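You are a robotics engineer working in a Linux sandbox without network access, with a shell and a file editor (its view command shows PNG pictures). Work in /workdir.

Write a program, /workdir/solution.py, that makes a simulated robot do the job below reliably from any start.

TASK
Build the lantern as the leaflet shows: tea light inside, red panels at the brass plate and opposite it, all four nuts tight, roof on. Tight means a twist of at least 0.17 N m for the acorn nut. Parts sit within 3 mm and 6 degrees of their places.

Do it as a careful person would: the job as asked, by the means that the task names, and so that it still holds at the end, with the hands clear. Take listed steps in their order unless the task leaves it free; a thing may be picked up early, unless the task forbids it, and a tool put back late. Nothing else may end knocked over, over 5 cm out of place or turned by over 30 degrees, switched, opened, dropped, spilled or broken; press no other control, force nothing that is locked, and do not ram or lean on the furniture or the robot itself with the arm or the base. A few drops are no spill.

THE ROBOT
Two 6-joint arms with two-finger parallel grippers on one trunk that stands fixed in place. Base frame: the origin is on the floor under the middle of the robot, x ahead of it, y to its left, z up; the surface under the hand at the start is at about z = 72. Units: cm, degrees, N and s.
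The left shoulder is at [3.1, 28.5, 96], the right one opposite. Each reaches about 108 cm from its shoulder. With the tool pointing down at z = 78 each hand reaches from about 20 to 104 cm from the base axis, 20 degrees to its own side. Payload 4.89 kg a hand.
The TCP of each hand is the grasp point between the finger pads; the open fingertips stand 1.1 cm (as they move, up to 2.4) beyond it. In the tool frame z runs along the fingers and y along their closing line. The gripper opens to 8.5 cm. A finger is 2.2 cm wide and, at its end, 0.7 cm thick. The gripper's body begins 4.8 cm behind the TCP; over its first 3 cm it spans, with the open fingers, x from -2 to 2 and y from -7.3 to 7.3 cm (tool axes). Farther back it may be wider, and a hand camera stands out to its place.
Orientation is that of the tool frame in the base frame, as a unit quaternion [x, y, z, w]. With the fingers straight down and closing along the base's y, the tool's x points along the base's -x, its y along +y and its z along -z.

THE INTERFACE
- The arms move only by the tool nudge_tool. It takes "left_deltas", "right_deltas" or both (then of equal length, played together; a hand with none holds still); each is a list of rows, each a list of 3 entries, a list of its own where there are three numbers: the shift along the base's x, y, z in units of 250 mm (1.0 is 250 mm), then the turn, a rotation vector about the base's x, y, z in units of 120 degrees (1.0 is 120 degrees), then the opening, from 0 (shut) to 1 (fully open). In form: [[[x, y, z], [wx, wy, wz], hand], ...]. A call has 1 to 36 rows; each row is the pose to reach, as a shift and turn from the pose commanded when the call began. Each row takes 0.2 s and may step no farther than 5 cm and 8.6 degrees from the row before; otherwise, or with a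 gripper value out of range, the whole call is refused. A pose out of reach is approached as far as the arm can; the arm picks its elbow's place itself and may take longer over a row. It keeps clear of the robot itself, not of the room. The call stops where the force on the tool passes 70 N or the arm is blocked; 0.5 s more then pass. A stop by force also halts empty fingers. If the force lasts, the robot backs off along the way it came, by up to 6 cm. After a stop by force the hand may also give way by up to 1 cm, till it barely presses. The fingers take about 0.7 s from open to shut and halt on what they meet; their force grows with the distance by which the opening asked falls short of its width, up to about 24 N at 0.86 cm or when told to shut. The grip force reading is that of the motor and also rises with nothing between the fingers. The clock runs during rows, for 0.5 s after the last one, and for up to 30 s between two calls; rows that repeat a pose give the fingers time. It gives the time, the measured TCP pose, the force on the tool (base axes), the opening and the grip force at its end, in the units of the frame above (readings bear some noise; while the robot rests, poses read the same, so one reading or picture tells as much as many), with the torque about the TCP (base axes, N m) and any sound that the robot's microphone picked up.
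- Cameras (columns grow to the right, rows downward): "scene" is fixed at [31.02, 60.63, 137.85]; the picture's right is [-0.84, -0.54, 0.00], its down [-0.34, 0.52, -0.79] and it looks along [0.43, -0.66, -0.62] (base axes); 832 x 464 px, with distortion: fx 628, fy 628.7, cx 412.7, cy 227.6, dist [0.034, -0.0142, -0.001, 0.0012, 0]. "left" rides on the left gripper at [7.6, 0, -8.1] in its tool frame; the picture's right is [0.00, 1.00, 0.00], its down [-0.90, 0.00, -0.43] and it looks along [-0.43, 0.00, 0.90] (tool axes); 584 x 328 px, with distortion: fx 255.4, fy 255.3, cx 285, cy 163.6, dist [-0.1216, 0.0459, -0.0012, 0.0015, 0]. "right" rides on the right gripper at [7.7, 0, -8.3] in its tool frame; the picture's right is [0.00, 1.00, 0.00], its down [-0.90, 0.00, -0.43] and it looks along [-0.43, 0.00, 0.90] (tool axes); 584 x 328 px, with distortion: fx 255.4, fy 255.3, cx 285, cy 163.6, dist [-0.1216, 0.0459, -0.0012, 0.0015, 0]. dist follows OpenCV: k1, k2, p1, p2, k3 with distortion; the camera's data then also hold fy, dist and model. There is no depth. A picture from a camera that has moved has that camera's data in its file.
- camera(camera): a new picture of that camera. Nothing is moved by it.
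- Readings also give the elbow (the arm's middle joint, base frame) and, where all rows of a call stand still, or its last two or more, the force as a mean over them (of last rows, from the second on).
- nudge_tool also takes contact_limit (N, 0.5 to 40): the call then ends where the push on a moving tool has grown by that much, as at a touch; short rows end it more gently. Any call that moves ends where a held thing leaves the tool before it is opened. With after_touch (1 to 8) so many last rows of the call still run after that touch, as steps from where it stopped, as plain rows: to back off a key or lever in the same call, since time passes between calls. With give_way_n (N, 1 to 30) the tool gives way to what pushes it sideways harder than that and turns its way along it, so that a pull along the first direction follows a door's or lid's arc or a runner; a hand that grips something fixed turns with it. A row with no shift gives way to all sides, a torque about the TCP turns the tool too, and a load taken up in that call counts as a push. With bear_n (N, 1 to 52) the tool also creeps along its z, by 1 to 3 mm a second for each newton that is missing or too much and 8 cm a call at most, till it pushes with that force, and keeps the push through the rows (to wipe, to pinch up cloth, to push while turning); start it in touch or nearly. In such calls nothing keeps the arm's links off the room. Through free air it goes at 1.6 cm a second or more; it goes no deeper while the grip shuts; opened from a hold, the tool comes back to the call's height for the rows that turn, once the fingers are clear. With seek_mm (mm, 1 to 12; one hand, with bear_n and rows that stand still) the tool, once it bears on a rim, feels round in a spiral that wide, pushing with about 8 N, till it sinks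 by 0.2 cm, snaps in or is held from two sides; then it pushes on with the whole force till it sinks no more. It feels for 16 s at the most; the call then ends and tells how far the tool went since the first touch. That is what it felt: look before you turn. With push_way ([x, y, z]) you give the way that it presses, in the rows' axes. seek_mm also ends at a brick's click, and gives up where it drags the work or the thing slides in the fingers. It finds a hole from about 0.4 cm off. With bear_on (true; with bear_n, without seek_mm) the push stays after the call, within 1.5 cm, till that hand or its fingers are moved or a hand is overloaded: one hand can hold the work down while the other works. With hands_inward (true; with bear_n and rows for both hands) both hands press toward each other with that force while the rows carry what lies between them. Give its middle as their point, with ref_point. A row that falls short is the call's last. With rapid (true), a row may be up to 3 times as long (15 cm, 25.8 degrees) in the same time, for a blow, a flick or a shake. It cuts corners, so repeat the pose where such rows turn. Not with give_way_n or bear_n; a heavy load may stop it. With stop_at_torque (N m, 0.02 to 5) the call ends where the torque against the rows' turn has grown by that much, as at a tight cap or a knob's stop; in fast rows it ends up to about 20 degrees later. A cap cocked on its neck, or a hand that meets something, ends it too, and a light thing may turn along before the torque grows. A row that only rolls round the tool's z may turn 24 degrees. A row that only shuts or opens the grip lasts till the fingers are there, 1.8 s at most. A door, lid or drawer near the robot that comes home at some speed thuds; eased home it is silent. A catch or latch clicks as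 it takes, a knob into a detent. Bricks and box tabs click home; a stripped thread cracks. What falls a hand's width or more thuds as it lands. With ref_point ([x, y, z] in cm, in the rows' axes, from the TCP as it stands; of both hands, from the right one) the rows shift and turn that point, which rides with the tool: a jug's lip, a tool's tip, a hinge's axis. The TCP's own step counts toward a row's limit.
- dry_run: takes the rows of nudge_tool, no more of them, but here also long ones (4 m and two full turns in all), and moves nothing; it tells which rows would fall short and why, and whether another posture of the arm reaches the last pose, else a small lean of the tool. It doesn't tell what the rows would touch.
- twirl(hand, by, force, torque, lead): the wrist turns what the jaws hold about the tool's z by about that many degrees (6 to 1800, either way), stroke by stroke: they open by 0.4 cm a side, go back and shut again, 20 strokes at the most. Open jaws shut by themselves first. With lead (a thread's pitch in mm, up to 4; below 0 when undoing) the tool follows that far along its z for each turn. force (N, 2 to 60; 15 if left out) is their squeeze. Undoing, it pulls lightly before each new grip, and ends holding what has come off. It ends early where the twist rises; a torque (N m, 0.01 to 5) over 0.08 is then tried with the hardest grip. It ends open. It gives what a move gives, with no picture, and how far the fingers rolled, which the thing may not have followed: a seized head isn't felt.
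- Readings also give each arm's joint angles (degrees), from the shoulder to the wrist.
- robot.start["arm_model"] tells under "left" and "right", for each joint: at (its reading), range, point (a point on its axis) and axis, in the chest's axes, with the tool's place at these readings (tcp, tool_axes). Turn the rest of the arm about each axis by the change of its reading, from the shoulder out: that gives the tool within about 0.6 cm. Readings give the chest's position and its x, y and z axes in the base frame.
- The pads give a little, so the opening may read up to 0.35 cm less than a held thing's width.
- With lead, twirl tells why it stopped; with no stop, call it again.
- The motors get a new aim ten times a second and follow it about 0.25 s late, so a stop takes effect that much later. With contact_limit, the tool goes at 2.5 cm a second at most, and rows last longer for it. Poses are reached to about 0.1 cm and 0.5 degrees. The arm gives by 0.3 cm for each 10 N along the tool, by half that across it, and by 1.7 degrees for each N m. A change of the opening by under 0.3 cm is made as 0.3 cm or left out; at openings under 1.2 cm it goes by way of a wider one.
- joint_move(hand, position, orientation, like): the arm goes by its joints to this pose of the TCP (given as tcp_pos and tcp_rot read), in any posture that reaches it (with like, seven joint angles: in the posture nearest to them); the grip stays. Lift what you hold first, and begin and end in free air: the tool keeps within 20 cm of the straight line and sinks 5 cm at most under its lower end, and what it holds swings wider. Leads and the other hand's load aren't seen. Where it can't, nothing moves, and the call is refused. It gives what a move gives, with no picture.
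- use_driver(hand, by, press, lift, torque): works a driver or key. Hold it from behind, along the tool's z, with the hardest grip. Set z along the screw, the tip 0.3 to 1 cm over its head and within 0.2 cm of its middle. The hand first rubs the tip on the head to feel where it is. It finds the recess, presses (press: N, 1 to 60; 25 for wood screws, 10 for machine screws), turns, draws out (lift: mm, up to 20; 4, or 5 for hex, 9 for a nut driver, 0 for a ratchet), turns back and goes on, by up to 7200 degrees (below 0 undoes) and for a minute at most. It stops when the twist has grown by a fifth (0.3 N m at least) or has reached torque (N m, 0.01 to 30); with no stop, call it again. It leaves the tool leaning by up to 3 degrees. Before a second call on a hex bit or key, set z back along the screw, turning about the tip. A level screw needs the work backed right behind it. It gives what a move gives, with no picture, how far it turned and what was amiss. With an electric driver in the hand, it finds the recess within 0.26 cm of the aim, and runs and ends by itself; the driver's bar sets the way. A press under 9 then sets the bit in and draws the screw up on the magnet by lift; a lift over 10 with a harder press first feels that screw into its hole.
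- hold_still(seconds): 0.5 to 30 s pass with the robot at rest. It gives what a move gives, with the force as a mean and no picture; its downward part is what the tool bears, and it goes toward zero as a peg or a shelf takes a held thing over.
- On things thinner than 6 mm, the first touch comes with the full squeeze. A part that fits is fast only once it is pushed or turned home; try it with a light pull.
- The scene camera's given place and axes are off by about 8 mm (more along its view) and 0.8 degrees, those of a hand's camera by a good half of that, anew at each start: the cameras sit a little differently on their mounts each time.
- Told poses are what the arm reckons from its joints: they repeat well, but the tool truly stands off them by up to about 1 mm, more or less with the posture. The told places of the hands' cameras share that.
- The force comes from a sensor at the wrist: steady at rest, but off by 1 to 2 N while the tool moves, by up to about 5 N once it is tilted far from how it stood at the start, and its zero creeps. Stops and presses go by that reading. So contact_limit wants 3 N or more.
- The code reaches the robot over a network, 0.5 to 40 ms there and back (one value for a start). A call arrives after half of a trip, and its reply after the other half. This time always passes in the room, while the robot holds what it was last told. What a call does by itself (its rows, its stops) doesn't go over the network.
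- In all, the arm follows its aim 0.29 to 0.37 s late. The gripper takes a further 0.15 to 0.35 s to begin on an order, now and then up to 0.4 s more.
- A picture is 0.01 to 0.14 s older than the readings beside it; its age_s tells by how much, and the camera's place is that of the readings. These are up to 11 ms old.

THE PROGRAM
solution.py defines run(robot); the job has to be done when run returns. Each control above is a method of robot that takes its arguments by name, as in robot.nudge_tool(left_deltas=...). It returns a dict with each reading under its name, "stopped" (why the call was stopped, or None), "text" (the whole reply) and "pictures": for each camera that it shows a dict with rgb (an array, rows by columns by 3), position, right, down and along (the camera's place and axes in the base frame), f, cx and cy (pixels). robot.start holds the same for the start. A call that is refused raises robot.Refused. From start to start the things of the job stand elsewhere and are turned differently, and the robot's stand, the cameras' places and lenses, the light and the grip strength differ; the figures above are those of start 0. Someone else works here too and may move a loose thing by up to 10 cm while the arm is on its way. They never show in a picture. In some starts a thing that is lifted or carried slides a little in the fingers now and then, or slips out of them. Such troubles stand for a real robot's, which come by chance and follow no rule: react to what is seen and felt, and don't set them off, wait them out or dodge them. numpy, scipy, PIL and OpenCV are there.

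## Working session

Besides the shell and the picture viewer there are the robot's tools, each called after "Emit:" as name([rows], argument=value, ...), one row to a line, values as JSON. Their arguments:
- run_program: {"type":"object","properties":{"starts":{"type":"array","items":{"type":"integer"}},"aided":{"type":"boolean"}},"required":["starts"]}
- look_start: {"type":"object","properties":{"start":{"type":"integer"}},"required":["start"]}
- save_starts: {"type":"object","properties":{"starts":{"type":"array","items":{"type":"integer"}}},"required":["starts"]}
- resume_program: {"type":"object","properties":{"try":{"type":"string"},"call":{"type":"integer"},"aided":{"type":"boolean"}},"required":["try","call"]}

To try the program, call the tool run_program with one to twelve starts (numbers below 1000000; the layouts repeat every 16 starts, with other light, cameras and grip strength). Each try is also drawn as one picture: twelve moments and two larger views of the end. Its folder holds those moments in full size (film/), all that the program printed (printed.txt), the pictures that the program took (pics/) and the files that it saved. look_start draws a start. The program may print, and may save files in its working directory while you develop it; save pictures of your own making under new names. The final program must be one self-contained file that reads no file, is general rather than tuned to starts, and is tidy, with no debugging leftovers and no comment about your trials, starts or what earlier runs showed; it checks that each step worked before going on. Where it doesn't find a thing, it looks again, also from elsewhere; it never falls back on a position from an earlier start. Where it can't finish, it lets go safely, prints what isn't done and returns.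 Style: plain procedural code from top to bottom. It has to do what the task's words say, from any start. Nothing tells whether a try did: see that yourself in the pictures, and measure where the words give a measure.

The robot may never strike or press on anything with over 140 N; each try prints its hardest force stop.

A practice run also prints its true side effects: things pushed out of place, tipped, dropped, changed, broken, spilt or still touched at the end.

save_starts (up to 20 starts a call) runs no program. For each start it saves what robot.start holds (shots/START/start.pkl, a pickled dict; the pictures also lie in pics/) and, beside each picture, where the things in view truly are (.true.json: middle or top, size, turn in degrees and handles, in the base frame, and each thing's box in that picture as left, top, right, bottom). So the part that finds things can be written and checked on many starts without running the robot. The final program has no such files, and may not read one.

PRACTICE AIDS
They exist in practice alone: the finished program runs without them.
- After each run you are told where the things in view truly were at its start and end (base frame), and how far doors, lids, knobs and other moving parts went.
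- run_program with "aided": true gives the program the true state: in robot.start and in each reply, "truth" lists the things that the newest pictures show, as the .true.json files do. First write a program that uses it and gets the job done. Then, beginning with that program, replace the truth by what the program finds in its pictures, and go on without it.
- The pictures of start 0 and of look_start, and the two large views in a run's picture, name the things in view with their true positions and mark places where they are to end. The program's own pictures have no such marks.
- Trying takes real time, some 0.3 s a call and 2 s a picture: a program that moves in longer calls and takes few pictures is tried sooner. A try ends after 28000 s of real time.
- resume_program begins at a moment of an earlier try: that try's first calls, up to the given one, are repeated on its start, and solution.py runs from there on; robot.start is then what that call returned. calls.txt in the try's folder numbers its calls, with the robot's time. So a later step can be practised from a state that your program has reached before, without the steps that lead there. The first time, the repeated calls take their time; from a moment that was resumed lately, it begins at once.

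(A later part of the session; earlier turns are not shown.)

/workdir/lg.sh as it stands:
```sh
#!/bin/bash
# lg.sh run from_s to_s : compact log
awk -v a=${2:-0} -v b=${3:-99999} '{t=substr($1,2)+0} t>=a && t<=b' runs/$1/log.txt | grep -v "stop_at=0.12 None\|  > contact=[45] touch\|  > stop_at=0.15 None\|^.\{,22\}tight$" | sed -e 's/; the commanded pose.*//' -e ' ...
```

Emit:
run_program(starts=[103,110,114,104,112,125,124,113,121,119], aided=true)

```text
start 103: the program ran to its end; ended at 794 s after 383 calls; force stops 0; side effects: none; picture: runs/029_start103/film.png
truly, at the start (base frame, cm): electric tea light middle [72.3, -6.7, 74.7], turned -73.0 degrees; grooved post middle [74.0, 26.8, 77.7], turned -90.0 degrees; grooved post middle [80.0, 26.8, 77.7], turned -90.0 degrees; grooved post middle [86.0, 26.8, 77.7], turned -90.0 degrees; grooved post middle [92.0, 26.8, 77.7], turned -90.0 degrees; star panel middle [74.0, 38.3, 77.3], turned -90.0 degrees; star panel middle [86.0, 38.3, 77.3], turned -90.0 degrees; tree panel middle [80.0, 38.3, 77.3], turned -90.0 degrees; tree panel middle [92.0, 38.3, 77.3], turned -90.0 degrees; top frame middle [88.0, -15.2, 74.5], turned -90.0 degrees; lantern roof middle [68.0, -14.6, 75.2], turned -89.0 degrees; acorn nut middle [63.1, 0.2, 73.2], turned -178.0 degrees; acorn nut middle [80.0, -0.7, 74.1], turned -90.0 degrees; acorn nut middle [82.5, -4.5, 74.1], turned -178.0 degrees; acorn nut middle [94.8, -1.8, 74.1], turned 88.0 degrees; lantern base middle [81.0, 11.8, 79.0], turned -90.0 degrees
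truly, at the end (base frame, cm): grooved post middle [85.8, 16.6, 78.9], turned -89.0 degrees; grooved post middle [76.1, 16.6, 78.9], turned -90.0 degrees; grooved post middle [76.2, 7.0, 78.9], turned -90.0 degrees; grooved post middle [85.8, 7.0, 78.9], turned -88.0 degrees; star panel middle [76.2, 11.8, 79.1], turned -90.0 degrees; tree panel middle [80.9, 16.6, 79.1], turned -1.0 degrees; tree panel middle [80.9, 6.9, 79.1], turned -1.0 degrees; top frame middle [80.9, 11.8, 84.1], turned -90.0 degrees; lantern roof middle [80.9, 11.8, 86.3], turned -90.0 degrees; acorn nut middle [63.1, 0.2, 73.2], turned -178.0 degrees; acorn nut middle [80.0, -0.7, 74.1], turned -90.0 degrees; acorn nut middle [82.5, -4.5, 74.1], turned -178.0 degrees; acorn nut middle [94.8, -1.8, 74.1], turned 88.0 degrees; white bin middle [75.2, 60.5, 74.0], turned -90.0 degrees
The lantern is built.

start 110: the program ran to its end; ended at 1144 s after 542 calls; force stops 0; side effects: none; picture: runs/029_start110/film.png
truly, at the start (base frame, cm): electric tea light middle [75.1, -14.9, 74.7], turned 167.0 degrees; grooved post middle [74.0, 21.8, 77.7], turned -90.0 degrees; grooved post middle [80.0, 21.8, 77.7], turned -90.0 degrees; grooved post middle [86.0, 21.8, 77.7], turned -90.0 degrees; grooved post middle [92.0, 21.8, 77.7], turned -90.0 degrees; star panel middle [74.0, 33.3, 77.3], turned -90.0 degrees; star panel middle [86.0, 33.3, 77.3], turned -90.0 degrees; tree panel middle [80.0, 33.3, 77.3], turned -90.0 degrees; tree panel middle [92.0, 33.3, 77.3], turned -90.0 degrees; top frame middle [88.0, -20.2, 74.5], turned -90.0 degrees; lantern roof middle [74.5, -22.7, 75.4], turned -90.0 degrees; acorn nut middle [75.7, -7.2, 74.1], turned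 -44.0 degrees; acorn nut middle [80.0, -5.7, 74.1], turned -90.0 degrees; acorn nut middle [86.0, -5.7, 74.1], turned -90.0 degrees; acorn nut middle [90.5, -3.4, 74.1], turned -5.0 degrees; lantern base middle [81.0, 6.8, 79.0], turned -90.0 degrees
truly, at the end (base frame, cm): electric tea light middle [75.1, -14.9, 74.7], turned 167.0 degrees; grooved post middle [85.8, 11.6, 78.9], turned -92.0 degrees; grooved post middle [76.2, 11.6, 78.9], turned -90.0 degrees; grooved post middle [76.1, 2.0, 78.9], turned -91.0 degrees; grooved post middle [85.7, 2.0, 78.9], turned -90.0 degrees; star panel middle [85.7, 6.8, 79.1], turned -90.0 degrees; star panel middle [76.2, 6.8, 79.1], turned 90.0 degrees; tree panel middle [81.0, 11.6, 79.1], turned -180.0 degrees; tree panel middle [80.9, 2.1, 79.1], turned 0.0 degrees; top frame middle [88.0, -20.2, 74.5], turned -90.0 degrees; lantern roof middle [74.5, -22.7, 75.4], turned -90.0 degrees; acorn nut middle [75.7, -7.2, 74.1], turned -44.0 degrees; acorn nut middle [80.0, -5.7, 74.1], turned -90.0 degrees; acorn nut middle [86.0, -5.7, 74.1], turned -90.0 degrees; acorn nut middle [90.5, -3.4, 74.1], turned -5.0 degrees; napkin middle [75.4, 55.5, 73.9], its own corners [[67.6, 64.6, 72.5], [68.2, 48.2, 72.5], [82.9, 47.0, 73.6], [82.2, 61.5, 72.5]], 35% lying open
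Setback: the red panel does not go into its place.
The lantern is built.

start 114: the program ran to its end; ended at 864 s after 378 calls; force stops 0; side effects: none; picture: runs/029_start114/film.png
truly, at the start (base frame, cm): electric tea light middle [64.5, -27.7, 74.7], turned -90.0 degrees; grooved post middle [64.0, 6.8, 77.7], turned -90.0 degrees; grooved post middle [70.0, 6.8, 77.7], turned -90.0 degrees; grooved post middle [76.0, 6.8, 77.7], turned -90.0 degrees; grooved post middle [82.0, 6.8, 77.7], turned -90.0 degrees; star panel middle [64.0, 18.3, 77.3], turned -90.0 degrees; star panel middle [76.0, 18.3, 77.3], turned -90.0 degrees; tree panel middle [70.0, 18.3, 77.3], turned -90.0 degrees; tree panel middle [82.0, 18.3, 77.3], turned -90.0 degrees; top frame middle [78.0, -35.2, 74.5], turned -90.0 degrees; lantern roof middle [63.0, -36.1, 75.4], turned -143.0 degrees; acorn nut middle [59.3, -21.8, 74.1], turned 135.0 degrees; acorn nut middle [73.2, -26.2, 74.1], turned 3.0 degrees; acorn nut middle [75.5, -18.3, 74.1], turned 158.0 degrees; acorn nut middle [80.8, -19.1, 74.1], turned -155.0 degrees; lantern base middle [71.0, -8.2, 79.0], turned -90.0 degrees
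truly, at the end (base frame, cm): electric tea light middle [64.5, -27.7, 74.7], turned -90.0 degrees; grooved post middle [75.7, -3.4, 78.9], turned -89.0 degrees; grooved post middle [66.1, -3.5, 78.9], turned -89.0 degrees; grooved post middle [66.2, -13.1, 78.9], turned -91.0 degrees; grooved post middle [75.8, -13.0, 78.9], turned -90.0 degrees; star panel middle [66.2, -8.2, 79.1], turned 91.0 degrees; star panel middle [75.7, -8.2, 79.1], turned -90.0 degrees; tree panel middle [70.9, -3.4, 79.1], turned 0.0 degrees; tree panel middle [71.0, -13.1, 79.1], turned 0.0 degrees; top frame middle [78.0, -35.2, 74.5], turned -90.0 degrees; lantern roof middle [63.0, -36.1, 75.4], turned -143.0 degrees; acorn nut middle [59.3, -21.8, 74.1], turned 135.0 degrees; acorn nut middle [73.2, -26.2, 74.1], turned 3.0 degrees; acorn nut middle [75.5, -18.3, 74.1], turned 158.0 degrees; acorn nut middle [80.8, -19.1, 74.1], turned -155.0 degrees; napkin middle [65.4, 40.5, 73.9], its own corners [[57.6, 49.6, 72.5], [58.2, 33.2, 72.5], [72.9, 32.0, 73.6], [72.2, 46.5, 72.5]], 35% lying open
The lantern is built.

start 104: the program ran to its end; ended at 1255 s after 578 calls; force stops 0; side effects: none; picture: runs/029_start104/film.png
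truly, at the start (base frame, cm): electric tea light middle [73.1, -8.7, 74.7], turned 31.0 degrees; grooved post middle [74.0, 26.8, 77.7], turned -90.0 degrees; grooved post middle [80.0, 26.8, 77.7], turned -90.0 degrees; grooved post middle [86.0, 26.8, 77.7], turned -90.0 degrees; grooved post middle [92.0, 26.8, 77.7], turned -90.0 degrees; star panel middle [74.0, 38.3, 77.3], turned -90.0 degrees; star panel middle [86.0, 38.3, 77.3], turned -90.0 degrees; tree panel middle [80.0, 38.3, 77.3], turned -90.0 degrees; tree panel middle [92.0, 38.3, 77.3], turned -90.0 degrees; top frame middle [88.0, -15.2, 74.5], turned -90.0 degrees; lantern roof middle [72.0, -18.6, 75.4], turned 83.0 degrees; acorn nut middle [74.0, -0.7, 74.1], turned -90.0 degrees; acorn nut middle [78.8, 1.2, 74.1], turned -70.0 degrees; acorn nut middle [82.5, -4.7, 74.1], turned 88.0 degrees; acorn nut middle [99.3, -4.5, 73.1], turned 60.0 degrees; lantern base middle [81.0, 11.8, 79.0], turned -90.0 degrees
truly, at the end (base frame, cm): electric tea light middle [73.1, -8.7, 74.7], turned 31.0 degrees; grooved post middle [85.7, 16.6, 78.9], turned -90.0 degrees; grooved post middle [76.2, 16.7, 78.9], turned -90.0 degrees; grooved post middle [76.1, 7.1, 78.9], turned -90.0 degrees; grooved post middle [85.7, 7.0, 78.9], turned -90.0 degrees; star panel middle [74.0, 38.3, 77.3], turned -90.0 degrees; star panel middle [86.0, 38.3, 77.3], turned -90.0 degrees; tree panel middle [80.0, 38.3, 77.3], turned -90.0 degrees; tree panel middle [92.0, 38.3, 77.3], turned -90.0 degrees; top frame middle [80.9, 11.9, 84.1], turned -90.0 degrees; lantern roof middle [72.0, -18.6, 75.4], turned 83.0 degrees; acorn nut middle [90.5, 26.7, 74.1], turned 91.0 degrees; acorn nut middle [76.1,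 7.1, 86.3], turned -100.0 degrees; acorn nut middle [63.5, 23.3, 73.2], turned 142.0 degrees; acorn nut middle [76.1, 16.7, 86.3], turned 9.0 degrees; lantern base middle [80.9, 11.9, 79.0], turned -90.0 degrees
Setback: dev drop.
Setback: dev drop.
Setback: dev drop.
Setback: dev drop.
Setback: dev drop.
Setback: stopped in row 17 (left hand): the held thing left the tool; the commanded pose is now the measured one.

start 112: the program ran to its end; ended at 1370 s after 619 calls; force stops 0; side effects: none; picture: runs/029_start112/film.png
truly, at the start (base frame, cm): electric tea light middle [67.4, -19.5, 74.7], turned -34.0 degrees; grooved post middle [69.0, 16.8, 77.7], turned -90.0 degrees; grooved post middle [75.0, 16.8, 77.7], turned -90.0 degrees; grooved post middle [81.0, 16.8, 77.7], turned -90.0 degrees; grooved post middle [87.0, 16.8, 77.7], turned -90.0 degrees; star panel middle [69.0, 28.3, 77.3], turned -90.0 degrees; star panel middle [81.0, 28.3, 77.3], turned -90.0 degrees; tree panel middle [75.0, 28.3, 77.3], turned -90.0 degrees; tree panel middle [87.0, 28.3, 77.3], turned -90.0 degrees; top frame middle [83.0, -25.2, 74.5], turned -90.0 degrees; lantern roof middle [52.1, -28.5, 74.5], turned -29.0 degrees; acorn nut middle [60.3, -13.3, 73.2], turned 13.0 degrees; acorn nut middle [78.5, -15.2, 74.1], turned 58.0 degrees; acorn nut middle [82.0, -9.4, 74.1], turned -36.0 degrees; acorn nut middle [94.2, -8.5, 73.1], turned 103.0 degrees; lantern base middle [76.0, 1.8, 79.0], turned -90.0 degrees
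truly, at the end (base frame, cm): electric tea light middle [67.4, -19.5, 74.7], turned -34.0 degrees; grooved post middle [80.8, 6.6, 78.9], turned -90.0 degrees; grooved post middle [71.2, 6.5, 78.9], turned -91.0 degrees; grooved post middle [71.3, -3.1, 78.9], turned -91.0 degrees; grooved post middle [80.9, -3.0, 78.9], turned -90.0 degrees; star panel middle [69.0, 28.3, 77.3], turned -90.0 degrees; star panel middle [81.0, 28.3, 77.3], turned -90.0 degrees; tree panel middle [75.0, 28.3, 77.3], turned -90.0 degrees; tree panel middle [87.0, 28.3, 77.3], turned -90.0 degrees; top frame middle [76.1, 1.8, 84.1], turned -90.0 degrees; lantern roof middle [52.1, -28.5, 74.5], turned -29.0 degrees; acorn nut middle [56.4, -9.1, 73.2], turned -111.0 degrees; acorn nut middle [80.9, -3.1, 86.3], turned 88.0 degrees; acorn nut middle [71.3, 6.5, 86.3], turned 90.0 degrees; acorn nut middle [71.3, -3.1, 86.3], turned -117.0 degrees; lantern base middle [76.1, 1.7, 79.0], turned -90.0 degrees
Setback: dev drop.
Setback: dev drop.
Setback: dev drop.
Setback: dev drop.
Setback: dev drop.

start 125: the program ran to its end; ended at 1329 s after 564 calls; force stops 0; side effects: none; picture: runs/029_start125/film.png
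truly, at the start (base frame, cm): electric tea light middle [62.1, -9.9, 74.7], turned 123.0 degrees; grooved post middle [64.0, 26.8, 77.7], turned -90.0 degrees; grooved post middle [70.0, 26.8, 77.7], turned -90.0 degrees; grooved post middle [76.0, 26.8, 77.7], turned -90.0 degrees; grooved post middle [82.0, 26.8, 77.7], turned -90.0 degrees; star panel middle [64.0, 38.3, 77.3], turned -90.0 degrees; star panel middle [76.0, 38.3, 77.3], turned -90.0 degrees; tree panel middle [70.0, 38.3, 77.3], turned -90.0 degrees; tree panel middle [82.0, 38.3, 77.3], turned -90.0 degrees; top frame middle [78.0, -15.2, 74.5], turned -90.0 degrees; lantern roof middle [63.0, -19.5, 75.4], turned 76.0 degrees; acorn nut middle [64.9, -2.0, 74.1], turned -122.0 degrees; acorn nut middle [73.1, -5.9, 74.1], turned 102.0 degrees; acorn nut middle [76.0, -0.7, 74.1], turned -90.0 degrees; acorn nut middle [89.0, -5.3, 73.2], turned 101.0 degrees; lantern base middle [71.0, 11.8, 79.0], turned -90.0 degrees
truly, at the end (base frame, cm): electric tea light middle [62.1, -9.9, 74.7], turned 123.0 degrees; grooved post middle [66.2, 16.6, 78.9], turned -90.0 degrees; grooved post middle [75.8, 16.7, 78.9], turned -91.0 degrees; grooved post middle [66.3, 7.1, 78.9], turned -90.0 degrees; grooved post middle [75.8, 7.0, 78.9], turned -89.0 degrees; star panel middle [64.0, 38.3, 77.3], turned -90.0 degrees; star panel middle [76.0, 38.3, 77.3], turned -90.0 degrees; tree panel middle [70.0, 38.3, 77.3], turned -90.0 degrees; tree panel middle [82.0, 38.3, 77.3], turned -90.0 degrees; top frame middle [71.0, 11.8, 84.1], turned -90.0 degrees; lantern roof middle [63.0, -19.5, 75.4], turned 76.0 degrees; acorn nut middle [45.7, 13.9, 73.2], turned 13.0 degrees; acorn nut middle [75.8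, 16.6, 86.3], turned 16.0 degrees; acorn nut middle [44.3, 25.0, 73.2], turned 85.0 degrees; acorn nut middle [42.8, -3.5, 73.2], turned -88.0 degrees; lantern base middle [71.1, 11.8, 79.0], turned -90.0 degrees
Setback: dev drop.
Setback: dev drop.
Setback: dev drop.
Setback: stopped in row 3 (right hand): the held thing left the tool; the commanded pose is now the measured one.
Setback: dev drop.
Setback: the nut had to be nudged into the open.
Setback: stopped in row 19 (left hand): the held thing left the tool; the commanded pose is now the measured one.

start 124: the program ran to its end; ended at 1265 s after 537 calls; force stops 0; side effects: none; picture: runs/029_start124/film.png
truly, at the start (base frame, cm): electric tea light middle [67.5, -8.7, 73.8], turned -55.0 degrees; grooved post middle [79.0, 21.8, 77.7], turned -90.0 degrees; grooved post middle [85.0, 21.8, 77.7], turned -90.0 degrees; grooved post middle [91.0, 21.8, 77.7], turned -90.0 degrees; grooved post middle [97.0, 21.8, 77.7], turned -90.0 degrees; star panel middle [79.0, 33.3, 77.3], turned -90.0 degrees; star panel middle [91.0, 33.3, 77.3], turned -90.0 degrees; tree panel middle [85.0, 33.3, 77.3], turned -90.0 degrees; tree panel middle [97.0, 33.3, 77.3], turned -90.0 degrees; top frame middle [93.0, -20.2, 74.5], turned -90.0 degrees; lantern roof middle [74.9, -21.4, 75.4], turned 51.0 degrees; acorn nut middle [79.0, -5.7, 74.1], turned -90.0 degrees; acorn nut middle [85.0, -5.7, 74.1], turned -90.0 degrees; acorn nut middle [91.0, -5.7, 74.1], turned -90.0 degrees; acorn nut middle [100.2, -8.0, 74.1], turned -4.0 degrees; napkin middle [80.4, 55.5, 73.9], its own corners [[72.6, 64.6, 72.5], [73.2, 48.2, 72.5], [87.9, 47.0, 73.6], [87.2, 61.5, 72.5]], 35% lying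 open
truly, at the end (base frame, cm): electric tea light middle [67.5, -8.7, 73.8], turned -55.0 degrees; grooved post middle [90.9, 11.4, 78.9], turned -92.0 degrees; grooved post middle [81.3, 11.7, 78.9], turned -91.0 degrees; grooved post middle [81.1, 2.0, 78.9], turned -91.0 degrees; grooved post middle [90.7, 1.9, 78.9], turned -91.0 degrees; star panel middle [79.1, 33.3, 77.3], turned -90.0 degrees; star panel middle [91.1, 33.3, 77.3], turned -90.0 degrees; tree panel middle [85.1, 33.3, 77.3], turned -90.0 degrees; tree panel middle [97.1, 33.3, 77.3], turned -90.0 degrees; top frame middle [86.1, 6.7, 84.1], turned -92.0 degrees; lantern roof middle [74.9, -21.4, 75.4], turned 51.0 degrees; acorn nut middle [81.1, 2.1, 85.7], turned -128.0 degrees; acorn nut middle [81.3, 11.7, 85.7], turned -169.0 degrees; acorn nut middle [90.9, 11.5, 85.7], turned -127.0 degrees; acorn nut middle [100.2, -8.0, 74.1], turned -4.0 degrees; lantern base middle [86.0, 6.8, 79.0], turned -91.0 degrees
Setback: the nut has been moved.

start 113: the program ran to its end; ended at 973 s after 467 calls; force stops 0; side effects: none; picture: runs/029_start113/film.png
truly, at the start (base frame, cm): electric tea light middle [60.9, -14.7, 74.7], turned 164.0 degrees; grooved post middle [64.0, 21.8, 77.7], turned -90.0 degrees; grooved post middle [70.0, 21.8, 77.7], turned -90.0 degrees; grooved post middle [76.0, 21.8, 77.7], turned -90.0 degrees; grooved post middle [82.0, 21.8, 77.7], turned -90.0 degrees; star panel middle [64.0, 33.3, 77.3], turned -90.0 degrees; star panel middle [76.0, 33.3, 77.3], turned -90.0 degrees; tree panel middle [70.0, 33.3, 77.3], turned -90.0 degrees; tree panel middle [82.0, 33.3, 77.3], turned -90.0 degrees; top frame middle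 [78.0, -20.2, 74.5], turned -90.0 degrees; lantern roof middle [57.5, -25.2, 75.1], turned -2.0 degrees; acorn nut middle [60.9, -7.5, 74.1], turned 61.0 degrees; acorn nut middle [71.8, -5.4, 74.1], turned 46.0 degrees; acorn nut middle [76.0, -5.7, 74.1], turned -90.0 degrees; acorn nut middle [82.0, -5.7, 74.1], turned -90.0 degrees; lantern base middle [71.0, 6.8, 79.0], turned -90.0 degrees
truly, at the end (base frame, cm): electric tea light middle [71.0, 6.7, 75.9], turned 165.0 degrees; grooved post middle [75.7, 11.5, 78.9], turned -89.0 degrees; grooved post middle [66.2, 11.5, 78.9], turned -88.0 degrees; grooved post middle [66.2, 1.9, 78.9], turned -90.0 degrees; grooved post middle [75.8, 1.9, 78.9], turned -89.0 degrees; star panel middle [66.2, 6.7, 79.1], turned -90.0 degrees; star panel middle [75.7, 6.7, 79.1], turned 91.0 degrees; tree panel middle [70.9, 11.5, 79.1], turned 180.0 degrees; tree panel middle [71.0, 1.9, 79.1], turned 0.0 degrees; top frame middle [78.0, -20.2, 74.5], turned -90.0 degrees; lantern roof middle [57.5, -25.2, 75.1], turned -1.0 degrees; acorn nut middle [60.9, -7.5, 74.1], turned 61.0 degrees; acorn nut middle [71.8, -5.4, 74.1], turned 46.0 degrees; acorn nut middle [76.0, -5.7, 74.1], turned -90.0 degrees; acorn nut middle [82.0, -5.7, 74.1], turned -90.0 degrees; napkin middle [65.4, 55.5, 73.9], its own corners [[57.6, 64.6, 72.5], [58.2, 48.2, 72.5], [72.9, 47.0, 73.6], [72.2, 61.5, 72.5]], 35% lying open
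Setback: dev drop.
Setback: dev drop.
Setback: dev drop.
Setback: dev drop.
The lantern is built.

start 121: the program ran to its end; ended at 1257 s after 550 calls; force stops 0; side effects: none; picture: runs/029_start121/film.png
truly, at the start (base frame, cm): electric tea light middle [49.3, -23.3, 73.8], turned 150.0 degrees; grooved post middle [69.0, 6.8, 77.7], turned -90.0 degrees; grooved post middle [75.0, 6.8, 77.7], turned -90.0 degrees; grooved post middle [81.0, 6.8, 77.7], turned -90.0 degrees; grooved post middle [87.0, 6.8, 77.7], turned -90.0 degrees; star panel middle [69.0, 18.3, 77.3], turned -90.0 degrees; star panel middle [81.0, 18.3, 77.3], turned -90.0 degrees; tree panel middle [75.0, 18.3, 77.3], turned -90.0 degrees; tree panel middle [87.0, 18.3, 77.3], turned -90.0 degrees; top frame middle [83.0, -35.2, 74.5], turned -90.0 degrees; lantern roof middle [67.5, -40.8, 75.4], turned -90.0 degrees; acorn nut middle [56.1, -26.0, 73.2], turned -44.0 degrees; acorn nut middle [75.4, -24.0, 74.1], turned 122.0 degrees; acorn nut middle [81.0, -20.7, 74.1], turned -90.0 degrees; acorn nut middle [85.3, -21.0, 74.1], turned 71.0 degrees; napkin middle [70.4, 40.5, 73.9], its own corners [[62.6, 49.6, 72.5], [63.2, 33.2, 72.5], [77.9, 32.0, 73.6], [77.2, 46.5, 72.5]], 35% lying open
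truly, at the end (base frame, cm): electric tea light middle [76.0, -8.2, 75.9], turned 151.0 degrees; grooved post middle [80.8, -3.4, 78.9], turned -90.0 degrees; grooved post middle [71.2, -3.4, 78.9], turned -91.0 degrees; grooved post middle [71.2, -13.0, 78.9], turned -88.0 degrees; grooved post middle [80.8, -13.1, 78.9], turned -89.0 degrees; star panel middle [71.1, -8.2, 79.1], turned -90.0 degrees; star panel middle [79.8, 6.8, 74.7], turned -47.0 degrees; tree panel middle [75.0, 18.3, 77.3], turned -90.0 degrees; tree panel middle [87.0, 18.3, 77.3], turned -90.0 degrees; top frame middle [83.0, -35.2, 74.5], turned -90.0 degrees; lantern roof middle [67.5, -40.8, 75.4], turned -90.0 degrees; acorn nut middle [56.1, -26.0, 73.2], turned -44.0 degrees; acorn nut middle [75.4, -24.0, 74.1], turned 122.0 degrees; acorn nut middle [81.0, -20.7, 74.1], turned -90.0 degrees; acorn nut middle [85.3, -21.0, 74.1], turned 71.0 degrees; lantern base middle [76.0, -8.2, 79.0], turned -90.0 degrees
Setback: dev drop.
Setback: the red panel does not go into its place.
Setback: dev drop.
Setback: the red panel had to be nudged into the open.

start 119: the program ran to its end; ended at 1264 s after 538 calls; force stops 0; side effects: none; picture: runs/029_start119/film.png
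truly, at the start (base frame, cm): electric tea light middle [72.3, -6.7, 74.7], turned -73.0 degrees; grooved post middle [74.0, 26.8, 77.7], turned -90.0 degrees; grooved post middle [80.0, 26.8, 77.7], turned -90.0 degrees; grooved post middle [86.0, 26.8, 77.7], turned -90.0 degrees; grooved post middle [92.0, 26.8, 77.7], turned -90.0 degrees; star panel middle [74.0, 38.3, 77.3], turned -90.0 degrees; star panel middle [86.0, 38.3, 77.3], turned -90.0 degrees; tree panel middle [80.0, 38.3, 77.3], turned -90.0 degrees; tree panel middle [92.0, 38.3, 77.3], turned -90.0 degrees; top frame middle [88.0, -15.2, 74.5], turned -90.0 degrees; lantern roof middle [68.0, -14.6, 75.2], turned -89.0 degrees; acorn nut middle [63.1, 0.2, 73.2], turned -178.0 degrees; acorn nut middle [80.0, -0.7, 74.1], turned -90.0 degrees; acorn nut middle [82.5, -4.5, 74.1], turned -178.0 degrees; acorn nut middle [94.8, -1.8, 74.1], turned 88.0 degrees; napkin middle [75.4, 60.5, 73.9], its own corners [[67.6, 69.6, 72.5], [68.2, 53.2, 72.5], [82.9, 52.0, 73.6], [82.2, 66.5, 72.5]], 35% lying open
truly, at the end (base frame, cm): electric tea light middle [81.0, 11.8, 75.9], turned -73.0 degrees; grooved post middle [85.8, 16.6, 78.9], turned -90.0 degrees; grooved post middle [76.2, 16.5, 78.9], turned -91.0 degrees; grooved post middle [76.2, 6.9, 78.9], turned -91.0 degrees; grooved post middle [85.8, 6.9, 78.9], turned -91.0 degrees; star panel middle [76.2, 11.7, 79.1], turned -90.0 degrees; star panel middle [94.4, 4.3, 73.0], turned -102.0 degrees; tree panel middle [80.0, 38.3, 77.3], turned -90.0 degrees; tree panel middle [92.0, 38.3, 77.3], turned -90.0 degrees; top frame middle [88.0, -15.2, 74.5], turned -90.0 degrees; lantern roof middle [68.0, -14.6, 75.2], turned -89.0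 degrees; acorn nut middle [63.1, 0.2, 73.2], turned -178.0 degrees; acorn nut middle [80.0, -0.7, 74.1], turned -90.0 degrees; acorn nut middle [82.5, -4.5, 74.1], turned -178.0 degrees; acorn nut middle [94.8, -1.8, 74.1], turned 88.0 degrees; lantern base middle [81.0, 11.8, 79.0], turned -90.0 degrees
Setback: dev drop.
Setback: the red panel had to be nudged into the open.
Setback: the red panel had to be nudged into the open.
Setback: the red panel had to be nudged into the open.
Setback: the red panel had to be nudged into the open.
Setback: the red panel had to be nudged into the open.
Setback: the red panel had to be nudged into the open.
```

```bash
cd /workdir; ./lg.sh 029_start119 480 1300 200 | cut -c1-210 | sed 's/green panel[^;]*;//g; s/nut \[[^;]*;//g; s/frame \[[^;]*;//; s/roof \[[^;]*;//' | head -60
```

```text
[487s c235 v65] inspected red panel left q 0.88 [76.31 11.63 79.13] tilt 0 err [0.11 -0.07 0.03] true tilt 0 slot 0
[494s c239 v67] inspected red panel left q 0.84 [86.14 38.18 77.34] tilt 0 err [0.14 -0.12 0.04] true tilt 0 slot None
[494s c239 v67] plan 0.4s left cost 5.6 w 0.3 o 2.7/2.7 [86.14 38.18 81.67] yaw 90 -> slot 1 [85.84 11.65 83.47] yaw 90
[512s c250 v68] picked o 0.28 grip 19.2
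[516s c251 v68] DEV DROP red panel from [85.94 14.61 92.6]
[519s c253 v68] TROUBLE dev drop
[556s c277 v78] survey 28s missing []      nut [80. -0.8 7
[595s c282 v80] inspected red panel left q 0.99 [95.09 6.3 73.04] tilt 90 err [0.09 -0.1 0.04] true tilt 90 slot None
[595s c282 v80] NO PLAN
[595s c282 v80] nudge left [93.3 11.09 75.81] yaw -45 lean [-38. 0] [0 10. 0] True 0.4s
[613s c285 v80] > contact=3 touch [93.3 11.05 75.7] yaw -45 lean [-38. 0] F [0.6 0.9 -0.2] T [-0.24 0.12 -0.09] o 0.0
[622s c288 v80] TROUBLE the red panel had to be nudged into the open
[666s c315 v90] survey 29s missing []      nut [80. -0.7 74
[706s c320 v92] inspected post left q 0.63 [85.83 16.5 78.88] tilt 0 err [0.03 -0.1 -0.02] true tilt 0 slot 0
[715s c324 v94] inspected post left q 0.79 [85.8 6.85 78.89] tilt 0 err [0 -0.05 -0.01] true tilt 0 slot 3
[722s c328 v96] inspected post left q 0.51 [76.28 16.47 78.89] tilt 0 err [0.08 -0.03 -0.01] true tilt 0 slot 1
[731s c332 v98] inspected post left q 0.51 [76.23 6.88 78.89] tilt 0 err [0.03 -0.02 -0.01] true tilt 0 slot 2
[737s c336 v100] inspected red panel left q 0.99 [95.02 6.34 73.03] tilt 90 err [0.02 -0.06 0.03] true tilt 90 slot None
[737s c336 v100] NO PLAN
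[737s c336 v100] nudge left [93.23 10.48 75.8] yaw -45 lean [-20. 0] [-1.5 2.6 0] True 0.3s
[754s c339 v100] > contact=3 touch [93.21 10.52 75.76] yaw -45 lean [-20. 0] F [1.9 2. 0.5] T [-0.32 0.26 -0.13] o 0.0
[759s c342 v100] TROUBLE the red panel had to be nudged into the open
[802s c369 v110] survey 23s missing []   red panel [95. 6.4 73.1] t90;   nut [80. 
[840s c374 v112] inspected red panel left q 0.97 [95.01 6.36 73.04] tilt 90 err [0.01 -0.14 0.04] true tilt 90 slot None
[840s c374 v112] NO PLAN
[840s c374 v112] nudge left [97.97 11.43 75.64] yaw 0 lean [0 -20.] [-2.6 -1.5 0] False 0.3s
[860s c378 v112] > contact=3.5 touch [96.2 10.36 75.75] yaw 0 lean [0 -20.] F [-0.1 0.6 2.2] T [-0.21 0.06 -0.1] o 0.0
[861s c379 v112] TROUBLE the red panel had to be nudged into the open
[904s c406 v122] survey 24s missing []   red panel [94.5 6. 73.1] t90;   nut [80. -
[940s c411 v124] inspected red panel left q 0.99 [94.6 6.03 73.03] tilt 90 err [0 -0.07 0.03] true tilt 90 slot None
[940s c411 v124] NO PLAN
[940s c411 v124] nudge left [93.79 12.23 75.63] yaw 0 lean [0 -20.] [0 -3. 0] False 0.3s
[960s c416 v124] TROUBLE the red panel had to be nudged into the open
[1003s c443 v134] survey 22s missing []   red panel [94.4 4.2 73.1] t90;   nut [80
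[1036s c448 v136] inspected post left q 0.52 [85.81 16.49 78.88] tilt 0 err [0.01 -0.11 -0.02] true tilt 0 slot 0
[1042s c452 v138] inspected post left q 0.75 [85.81 6.86 78.88] tilt 0 err [0.01 -0.04 -0.02] true tilt 0 slot 3
[1054s c457 v140] inspected post left q 0.43 [76.27 16.48 78.88] tilt 0 err [0.07 -0.02 -0.02] true tilt 0 slot 1
[1064s c461 v142] inspected post left q 0.51 [76.22 6.88 78.89] tilt 0 err [0.02 -0.02 -0.01] true tilt 0 slot 2
[1074s c465 v144] inspected red panel left q 0.96 [94.46 4.19 73.04] tilt 90 err [0.06 -0.11 0.04] true tilt 90 slot None
[1074s c465 v144] NO PLAN
[1074s c465 v144] nudge right [91.96 -2.67 75.64] yaw -0 lean [38. 0] [0 6. 0] False 0.3s
[1108s c472 v144] TROUBLE the red panel had to be nudged into the open
[1154s c500 v154] survey 27s missing []      nut [63.1 0.2 7
[1198s c505 v156] inspected red panel left q 0.97 [94.44 4.17 73.03] tilt 90 err [0.04 -0.13 0.03] true tilt 90 slot None
[1198s c505 v156] NO PLAN
[1198s c505 v156] nudge left [92.27 8.08 75.81] yaw 0 lean [-20. 0] [-1.5 2.6 0] True 0.3s
[1217s c508 v156] > contact=3 touch [92.26 8.11 75.58] yaw 0 lean [-20. 0] F [0.7 1.9 1.3] T [-0.24 0.15 -0.03] o 0.0
[1220s c510 v156] > contact=4.5 touch [91.74 9.16 75.53] yaw 0 lean [-20. 0] F [0.1 4. 2.8] T [-0.27 0.17 -0.07] o 0.0
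[1221s c511 v156] TROUBLE the red panel had to be nudged into the open
[1264s c538 v166] survey 20s missing []   red panel [94.4 4.3 73.1] t90;   nut [80
[1264s c538 v166] CRASH Traceback (most recent call last):
[1264s c538 v166] end 2321s real
```

```bash
cd /workdir && ./lg.sh 029_start121 420 1300 200 | grep -v "> contact" | cut -c1-210 | sed 's/green panel[^;]*;//g; s/nut \[[^;]*;//g; s/frame \[[^;]*;//; s/roof \[[^;]*;//' | head -60
```

```text
[446s c209 v59] inspected post right q 0.72 [80.79 -13.04 78.92] tilt 0 err [-0.01 0.06 0.02] true tilt 0 slot 3
[456s c214 v61] inspected red panel left q 0.88 [69.17 18.25 77.37] tilt 0 err [0.17 -0.05 0.07] true tilt 0 slot None
[456s c214 v61] plan 0.3s left cost 8.6 w 0.3 o 2.7/2.7 [69.17 18.25 81.7] yaw 90 -> slot 0 [71.27 -8.25 83.51] yaw 90
[473s c225 v62] picked o 0.29 grip 18.3
[476s c226 v62] DEV DROP red panel from [71.28 -8.2 92.69]
[479s c228 v62] TROUBLE dev drop
[591s c278 v84] survey 100s missing ['red panel']   red panel [81.1 18.2 77.4] t0;   
[631s c283 v86] inspected red panel left q 0.83 [81.15 18.22 77.39] tilt 0 err [0.15 -0.08 0.09] true tilt 0 slot None
[631s c283 v86] plan 0.4s left cost 9.2 w 0.3 o 2.7/2.7 [81.15 18.22 81.72] yaw 90 -> slot 0 [71.27 -8.25 83.51] yaw 90
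[648s c294 v87] picked o 0.29 grip 17.9
[654s c297 v88] lined [71.35 -8.24 90.67] tilt 0 err [0.05 -0.04 0.07] true tilt 0 | moved in hand [0.06 0 0] bq 0.65
[753s c336 v89] lined [71.52 -8.52 90.67] tilt 0 err [0.12 -0.02 0.07] true tilt 0 | moved in hand [0.02 0 0.01] bq 0.76
[854s c375 v90] lined [71.49 -8.47 90.7] tilt 0 err [0.09 -0.07 0.1] true tilt 0 | moved in hand [0.01 0 0.02] bq 0.73
[953s c413 v90] TROUBLE the red panel does not go into its place
[954s c414 v90] set aside red panel
[959s c417 v91] lined [69.08 18.25 81.2] tilt 0 err [0.08 -0.05 0.2] true tilt 0 | moved in hand [0.02 0 0.12] bq 0.73
[1010s c448 v101] survey 21s missing []   red panel [69.1 18.3 77.4] t0; red panel [71.2 -8.2 79.2] t0;  green panel 
[1039s c452 v103] inspected post right q 0.81 [80.8 -13.03 78.92] tilt 0 err [0 0.07 0.02] true tilt 0 slot 3
[1045s c456 v105] inspected post right q 0.80 [80.79 -3.4 78.92] tilt 0 err [-0.01 0 0.02] true tilt 0 slot 0
[1056s c461 v107] inspected post right q 0.74 [71.2 -12.98 78.92] tilt 0 err [0 0.02 0.02] true tilt 0 slot 2
[1065s c465 v109] inspected post right q 0.73 [71.27 -3.35 78.92] tilt 1 err [0.07 0.05 0.02] true tilt 0 slot 1
[1075s c470 v111] inspected red panel left q 0.88 [69.14 18.3 77.38] tilt 0 err [0.14 0 0.08] true tilt 0 slot None
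[1075s c470 v111] plan 0.8s right cost 9.3 w 0.3 o 2.7/2.7 [69.14 18.3 81.71] yaw -90 -> slot 1 [80.87 -8.26 83.51] yaw 90
[1098s c482 v112] picked o 0.29 grip 17.4
[1104s c483 v112] DEV DROP red panel from [77.35 -0.54 92.69]
[1106s c485 v112] TROUBLE dev drop
[1146s c510 v122] survey 25s missing []   red panel [82.4 4.2 77.1] t90; red panel [71.2 -8.2 79.2] t0;  green panel
[1181s c515 v124] inspected red panel left q 0.93 [82.46 4.22 77.08] tilt 90 err [0.06 -0.08 0.08] true tilt 90 slot None
[1181s c515 v124] NO PLAN
[1181s c515 v124] nudge right [79.76 -0.46 79.4] yaw -90 [1.5 2.6 0] False 0.1s
[1213s c522 v124] TROUBLE the red panel had to be nudged into the open
[1257s c550 v134] survey 30s missing []   red panel [71.2 -8.2 79.2] t0;   nut [81. -
[1257s c550 v134] CRASH Traceback (most recent call last):
[1257s c550 v134] end 2623s real
```

```bash
cd /workdir && for s in 125 104 112; do echo == $s; ./lg.sh 029_start$s 420 1400 900 | grep "DROP\|plan\|PLAN\|nudge\|TROUBLE st\|inspected nut" | sed -e 's/ c[0-9]* v[0-9]*//' -e 's/ err.*true/ true/' -e 's/ cost [0-9.]* w [0-9.]* o [0-9./]*//' -e 's/inspected nut [a-z]* /  /' -e 's/ slot None//g' -e 's/: the held.*//' | cut -c1-135; done
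```

```text
== 125
[431s]   q 0.95 [64.88 -1.94 74.05] tilt 0 true tilt 0
[431s] plan 1.5s left [64.88 -1.94 75.62] yaw 30 -> slot 1 [66.18 16.62 87.22] yaw 0
[453s] DEV DROP nut from [57.99 13.97 88.84]
[537s]   q 0.87 [46.7 12.54 73.17] tilt 153 true tilt 153
[537s] plan 9.9s left [45.27 12.42 74.77] yaw 5 lean [4. -48.] -> [50.77 23.82 75.15] yaw 0 lean [0 15.]
[566s] DEV DROP nut from [47.08 13.91 77.11]
[651s]   q 0.79 [89.02 -5.21 73.14] tilt 90 true tilt 90
[651s] plan 22.4s right [88.77 -5.26 75.21] yaw 11 -> [48.35 -12.18 74.65] yaw 0 lean [0 -45.]
[704s] DEV DROP nut from [50.02 -12.19 81.14]
[791s]   q 0.91 [43.33 -3.5 73.16] tilt 90 true tilt 90
[791s] plan 9.5s right [44.54 -3.47 74.62] yaw 1 lean [-1. 45.] -> [48.81 -12.18 74.78] yaw 0 lean [0 -33.]
[823s] TROUBLE stopped in row 3 (right hand)
[909s]   q 0.94 [75.99 -0.65 74.06] tilt 0 true tilt 0
[909s] plan 2.6s right [75.99 -0.65 75.62] yaw 90 -> slot 3 [75.79 7.02 87.22] yaw 0
[940s] DEV DROP nut from [75.82 5.11 88.81]
[1026s]   q 0.83 [73.05 -5.89 74.05] tilt 0 true tilt 0
[1026s] NO PLAN
[1026s] nudge right [75.65 -7.39 76.37] yaw -45 [-2.6 1.5 0] False 0.1s
[1079s] TROUBLE the nut had to be nudged into the open
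[1161s]   q 0.95 [75.01 -4.3 74.03] tilt 123 true tilt 123
[1161s] plan 23.3s left [75.09 -4.99 76.03] yaw 130 lean [11. -8.] -> [50.5 36.2 75.16] yaw 45 lean [-21. 21.]
[1206s] TROUBLE stopped in row 19 (left hand)
[1280s]   q 0.93 [71.32 -4.43 74.04] tilt 0 true tilt 0
[1280s] plan 2.1s left [71.32 -4.43 75.61] yaw -60 -> slot 0 [75.78 16.62 87.22] yaw 0
== 104
[428s]   q 0.85 [99.21 -4.38 73.14] tilt 123 true tilt 123
[428s] plan 13.0s right [98.18 -4.33 74.9] yaw -2 lean [-1. -27.] -> [58.9 -0.11 74.89] yaw 0 lean [0 -27.]
[471s] DEV DROP nut from [79.54 -2.32 83.79]
[566s]   q 0.94 [73.93 -0.61 74.05] tilt 0 true tilt 0
[566s] plan 1.4s left [73.93 -0.61 75.62] yaw 30 -> slot 1 [76.13 16.69 87.22] yaw 0
[586s] DEV DROP nut from [67.89 -0.58 87.17]
[671s]   q 0.86 [81.36 -0.89 74.17] tilt 90 true tilt 90
[671s] plan 32.6s right [81.64 -2.31 75.62] yaw 97 lean [45. 6.] -> [60.18 -0.71 75.32] yaw -29 lean [15. 9.]
[759s]   q 0.92 [59.85 -1.18 73.15] tilt 0 true tilt 0
[759s] plan 1.5s left [59.85 -1.18 74.72] yaw -30 -> slot 1 [76.13 16.69 87.22] yaw 0
[811s]   q 0.88 [70.72 4.72 74.06] tilt 90 true tilt 90
[811s] plan 8.1s left [69.68 4.11 75.52] yaw 30 lean [23. -39.] -> [61.1 23.89 74.78] yaw 0 lean [0 33.]
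[838s] DEV DROP nut from [63.8 16.96 76.66]
[923s]   q 0.95 [82.43 -4.62 74.05] tilt 0 true tilt 0
[923s] plan 1.1s left [82.43 -4.62 75.62] yaw -45 -> slot 0 [85.73 16.69 87.22] yaw 0
[949s] DEV DROP nut from [75.71 23.67 95.86]
[1027s]   q 0.92 [78.74 1.28 74.06] tilt 0 true tilt 0
[1027s] plan 3.1s left [78.6 0.77 75.81] yaw -105 lean [14. -4.] -> slot 2 [76.66 7.09 87.4] yaw 0 lean [0 15.]
[1087s]   q 0.93 [64.93 17.5 73.15] tilt 0 true tilt 0
[1087s] plan 1.1s left [64.93 17.5 74.72] yaw -0 -> slot 0 [85.73 16.69 87.22] yaw 0
[1110s] DEV DROP nut from [85.72 23.74 90.79]
[1190s]   q 0.91 [75.76 23.78 74.05] tilt 0 true tilt 0
[1190s] plan 1.5s left [75.76 23.78 75.62] yaw -45 -> slot 0 [85.73 16.69 87.22] yaw 0
[1216s] TROUBLE stopped in row 17 (left hand)
== 112
[436s]   q 0.82 [94.12 -8.44 73.22] tilt 123 true tilt 123
[436s] plan 8.7s right [93.91 -8.91 75.43] yaw -6 lean [11. -12.] -> [53.69 1.8 75.03] yaw -0 lean [0 -45.]
[468s] DEV DROP nut from [55.03 -9.9 82.84]
[555s]   q 0.91 [53.38 -1.41 73.25] tilt 90 true tilt 95
[555s] plan 13.7s left [54.54 -1.23 74.82] yaw 9 lean [-5. 30.] -> [53.84 25.8 74.87] yaw -0 lean [0 -48.]
[621s]   q 0.92 [54.71 25.71 73.26] tilt 0 true tilt 0
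[621s] plan 2.1s left [54.71 25.71 74.83] yaw 30 -> slot 2 [71.28 -3.03 87.32] yaw 0
[683s]   q 0.94 [60.3 -13.28 73.24] tilt 90 true tilt 90
[683s] plan 15.6s right [60.02 -12.1 74.71] yaw -77 lean [-44. -10.] -> [56.24 -10.2 74.88] yaw -0 lean [0 33.]
[722s] DEV DROP nut from [58.79 -12.42 76.96]
[808s]   q 0.95 [56.37 -8.39 73.25] tilt 90 true tilt 90
[808s] plan 7.6s right [56.6 -9.58 74.71] yaw 101 lean [44. 9.] -> [56.24 -10.2 74.88] yaw -0 lean [0 33.]
[835s] DEV DROP nut from [55.47 -9.51 76.05]
[919s]   q 0.93 [81.95 -9.42 74.14] tilt 0 true tilt 0
[919s] plan 2.4s right [81.69 -9.89 75.89] yaw 60 lean [13. -8.] -> slot 0 [80.36 6.56 87.5] yaw 0 lean [0 -15.]
[944s] DEV DROP nut from [60.93 13.6 88.9]
[1029s]   q 0.87 [58.17 6.58 73.31] tilt 95 true tilt 95
[1029s] plan 10.9s left [58.79 7.76 74.66] yaw 62 lean [-44. 23.] -> [53.95 25.8 74.88] yaw -0 lean [0 -33.]
[1086s]   q 0.91 [55.01 25.73 73.25] tilt 0 true tilt 0
[1086s] plan 1.8s left [55.01 25.73 74.82] yaw -0 -> slot 1 [71.29 6.57 87.32] yaw 0
[1143s]   q 0.95 [78.47 -15.21 74.15] tilt 0 true tilt 0
[1143s] plan 2.0s right [78.47 -15.21 75.72] yaw -60 -> slot 3 [80.88 -3.04 87.32] yaw 0
[1168s] DEV DROP nut from [80.35 -5.66 88.87]
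[1250s]   q 0.93 [85.41 -8.16 74.14] tilt 90 true tilt 90
[1250s] plan 44.3s right [85.42 -7.96 75.96] yaw 89 -> [53.94 1.8 74.9] yaw -0 lean [0 -45.]
[1327s]   q 0.92 [53.88 1.72 73.24] tilt 0 true tilt 0
[1327s] plan 2.3s right [53.88 1.72 74.81] yaw 30 -> slot 3 [80.88 -3.04 87.32] yaw 0
```

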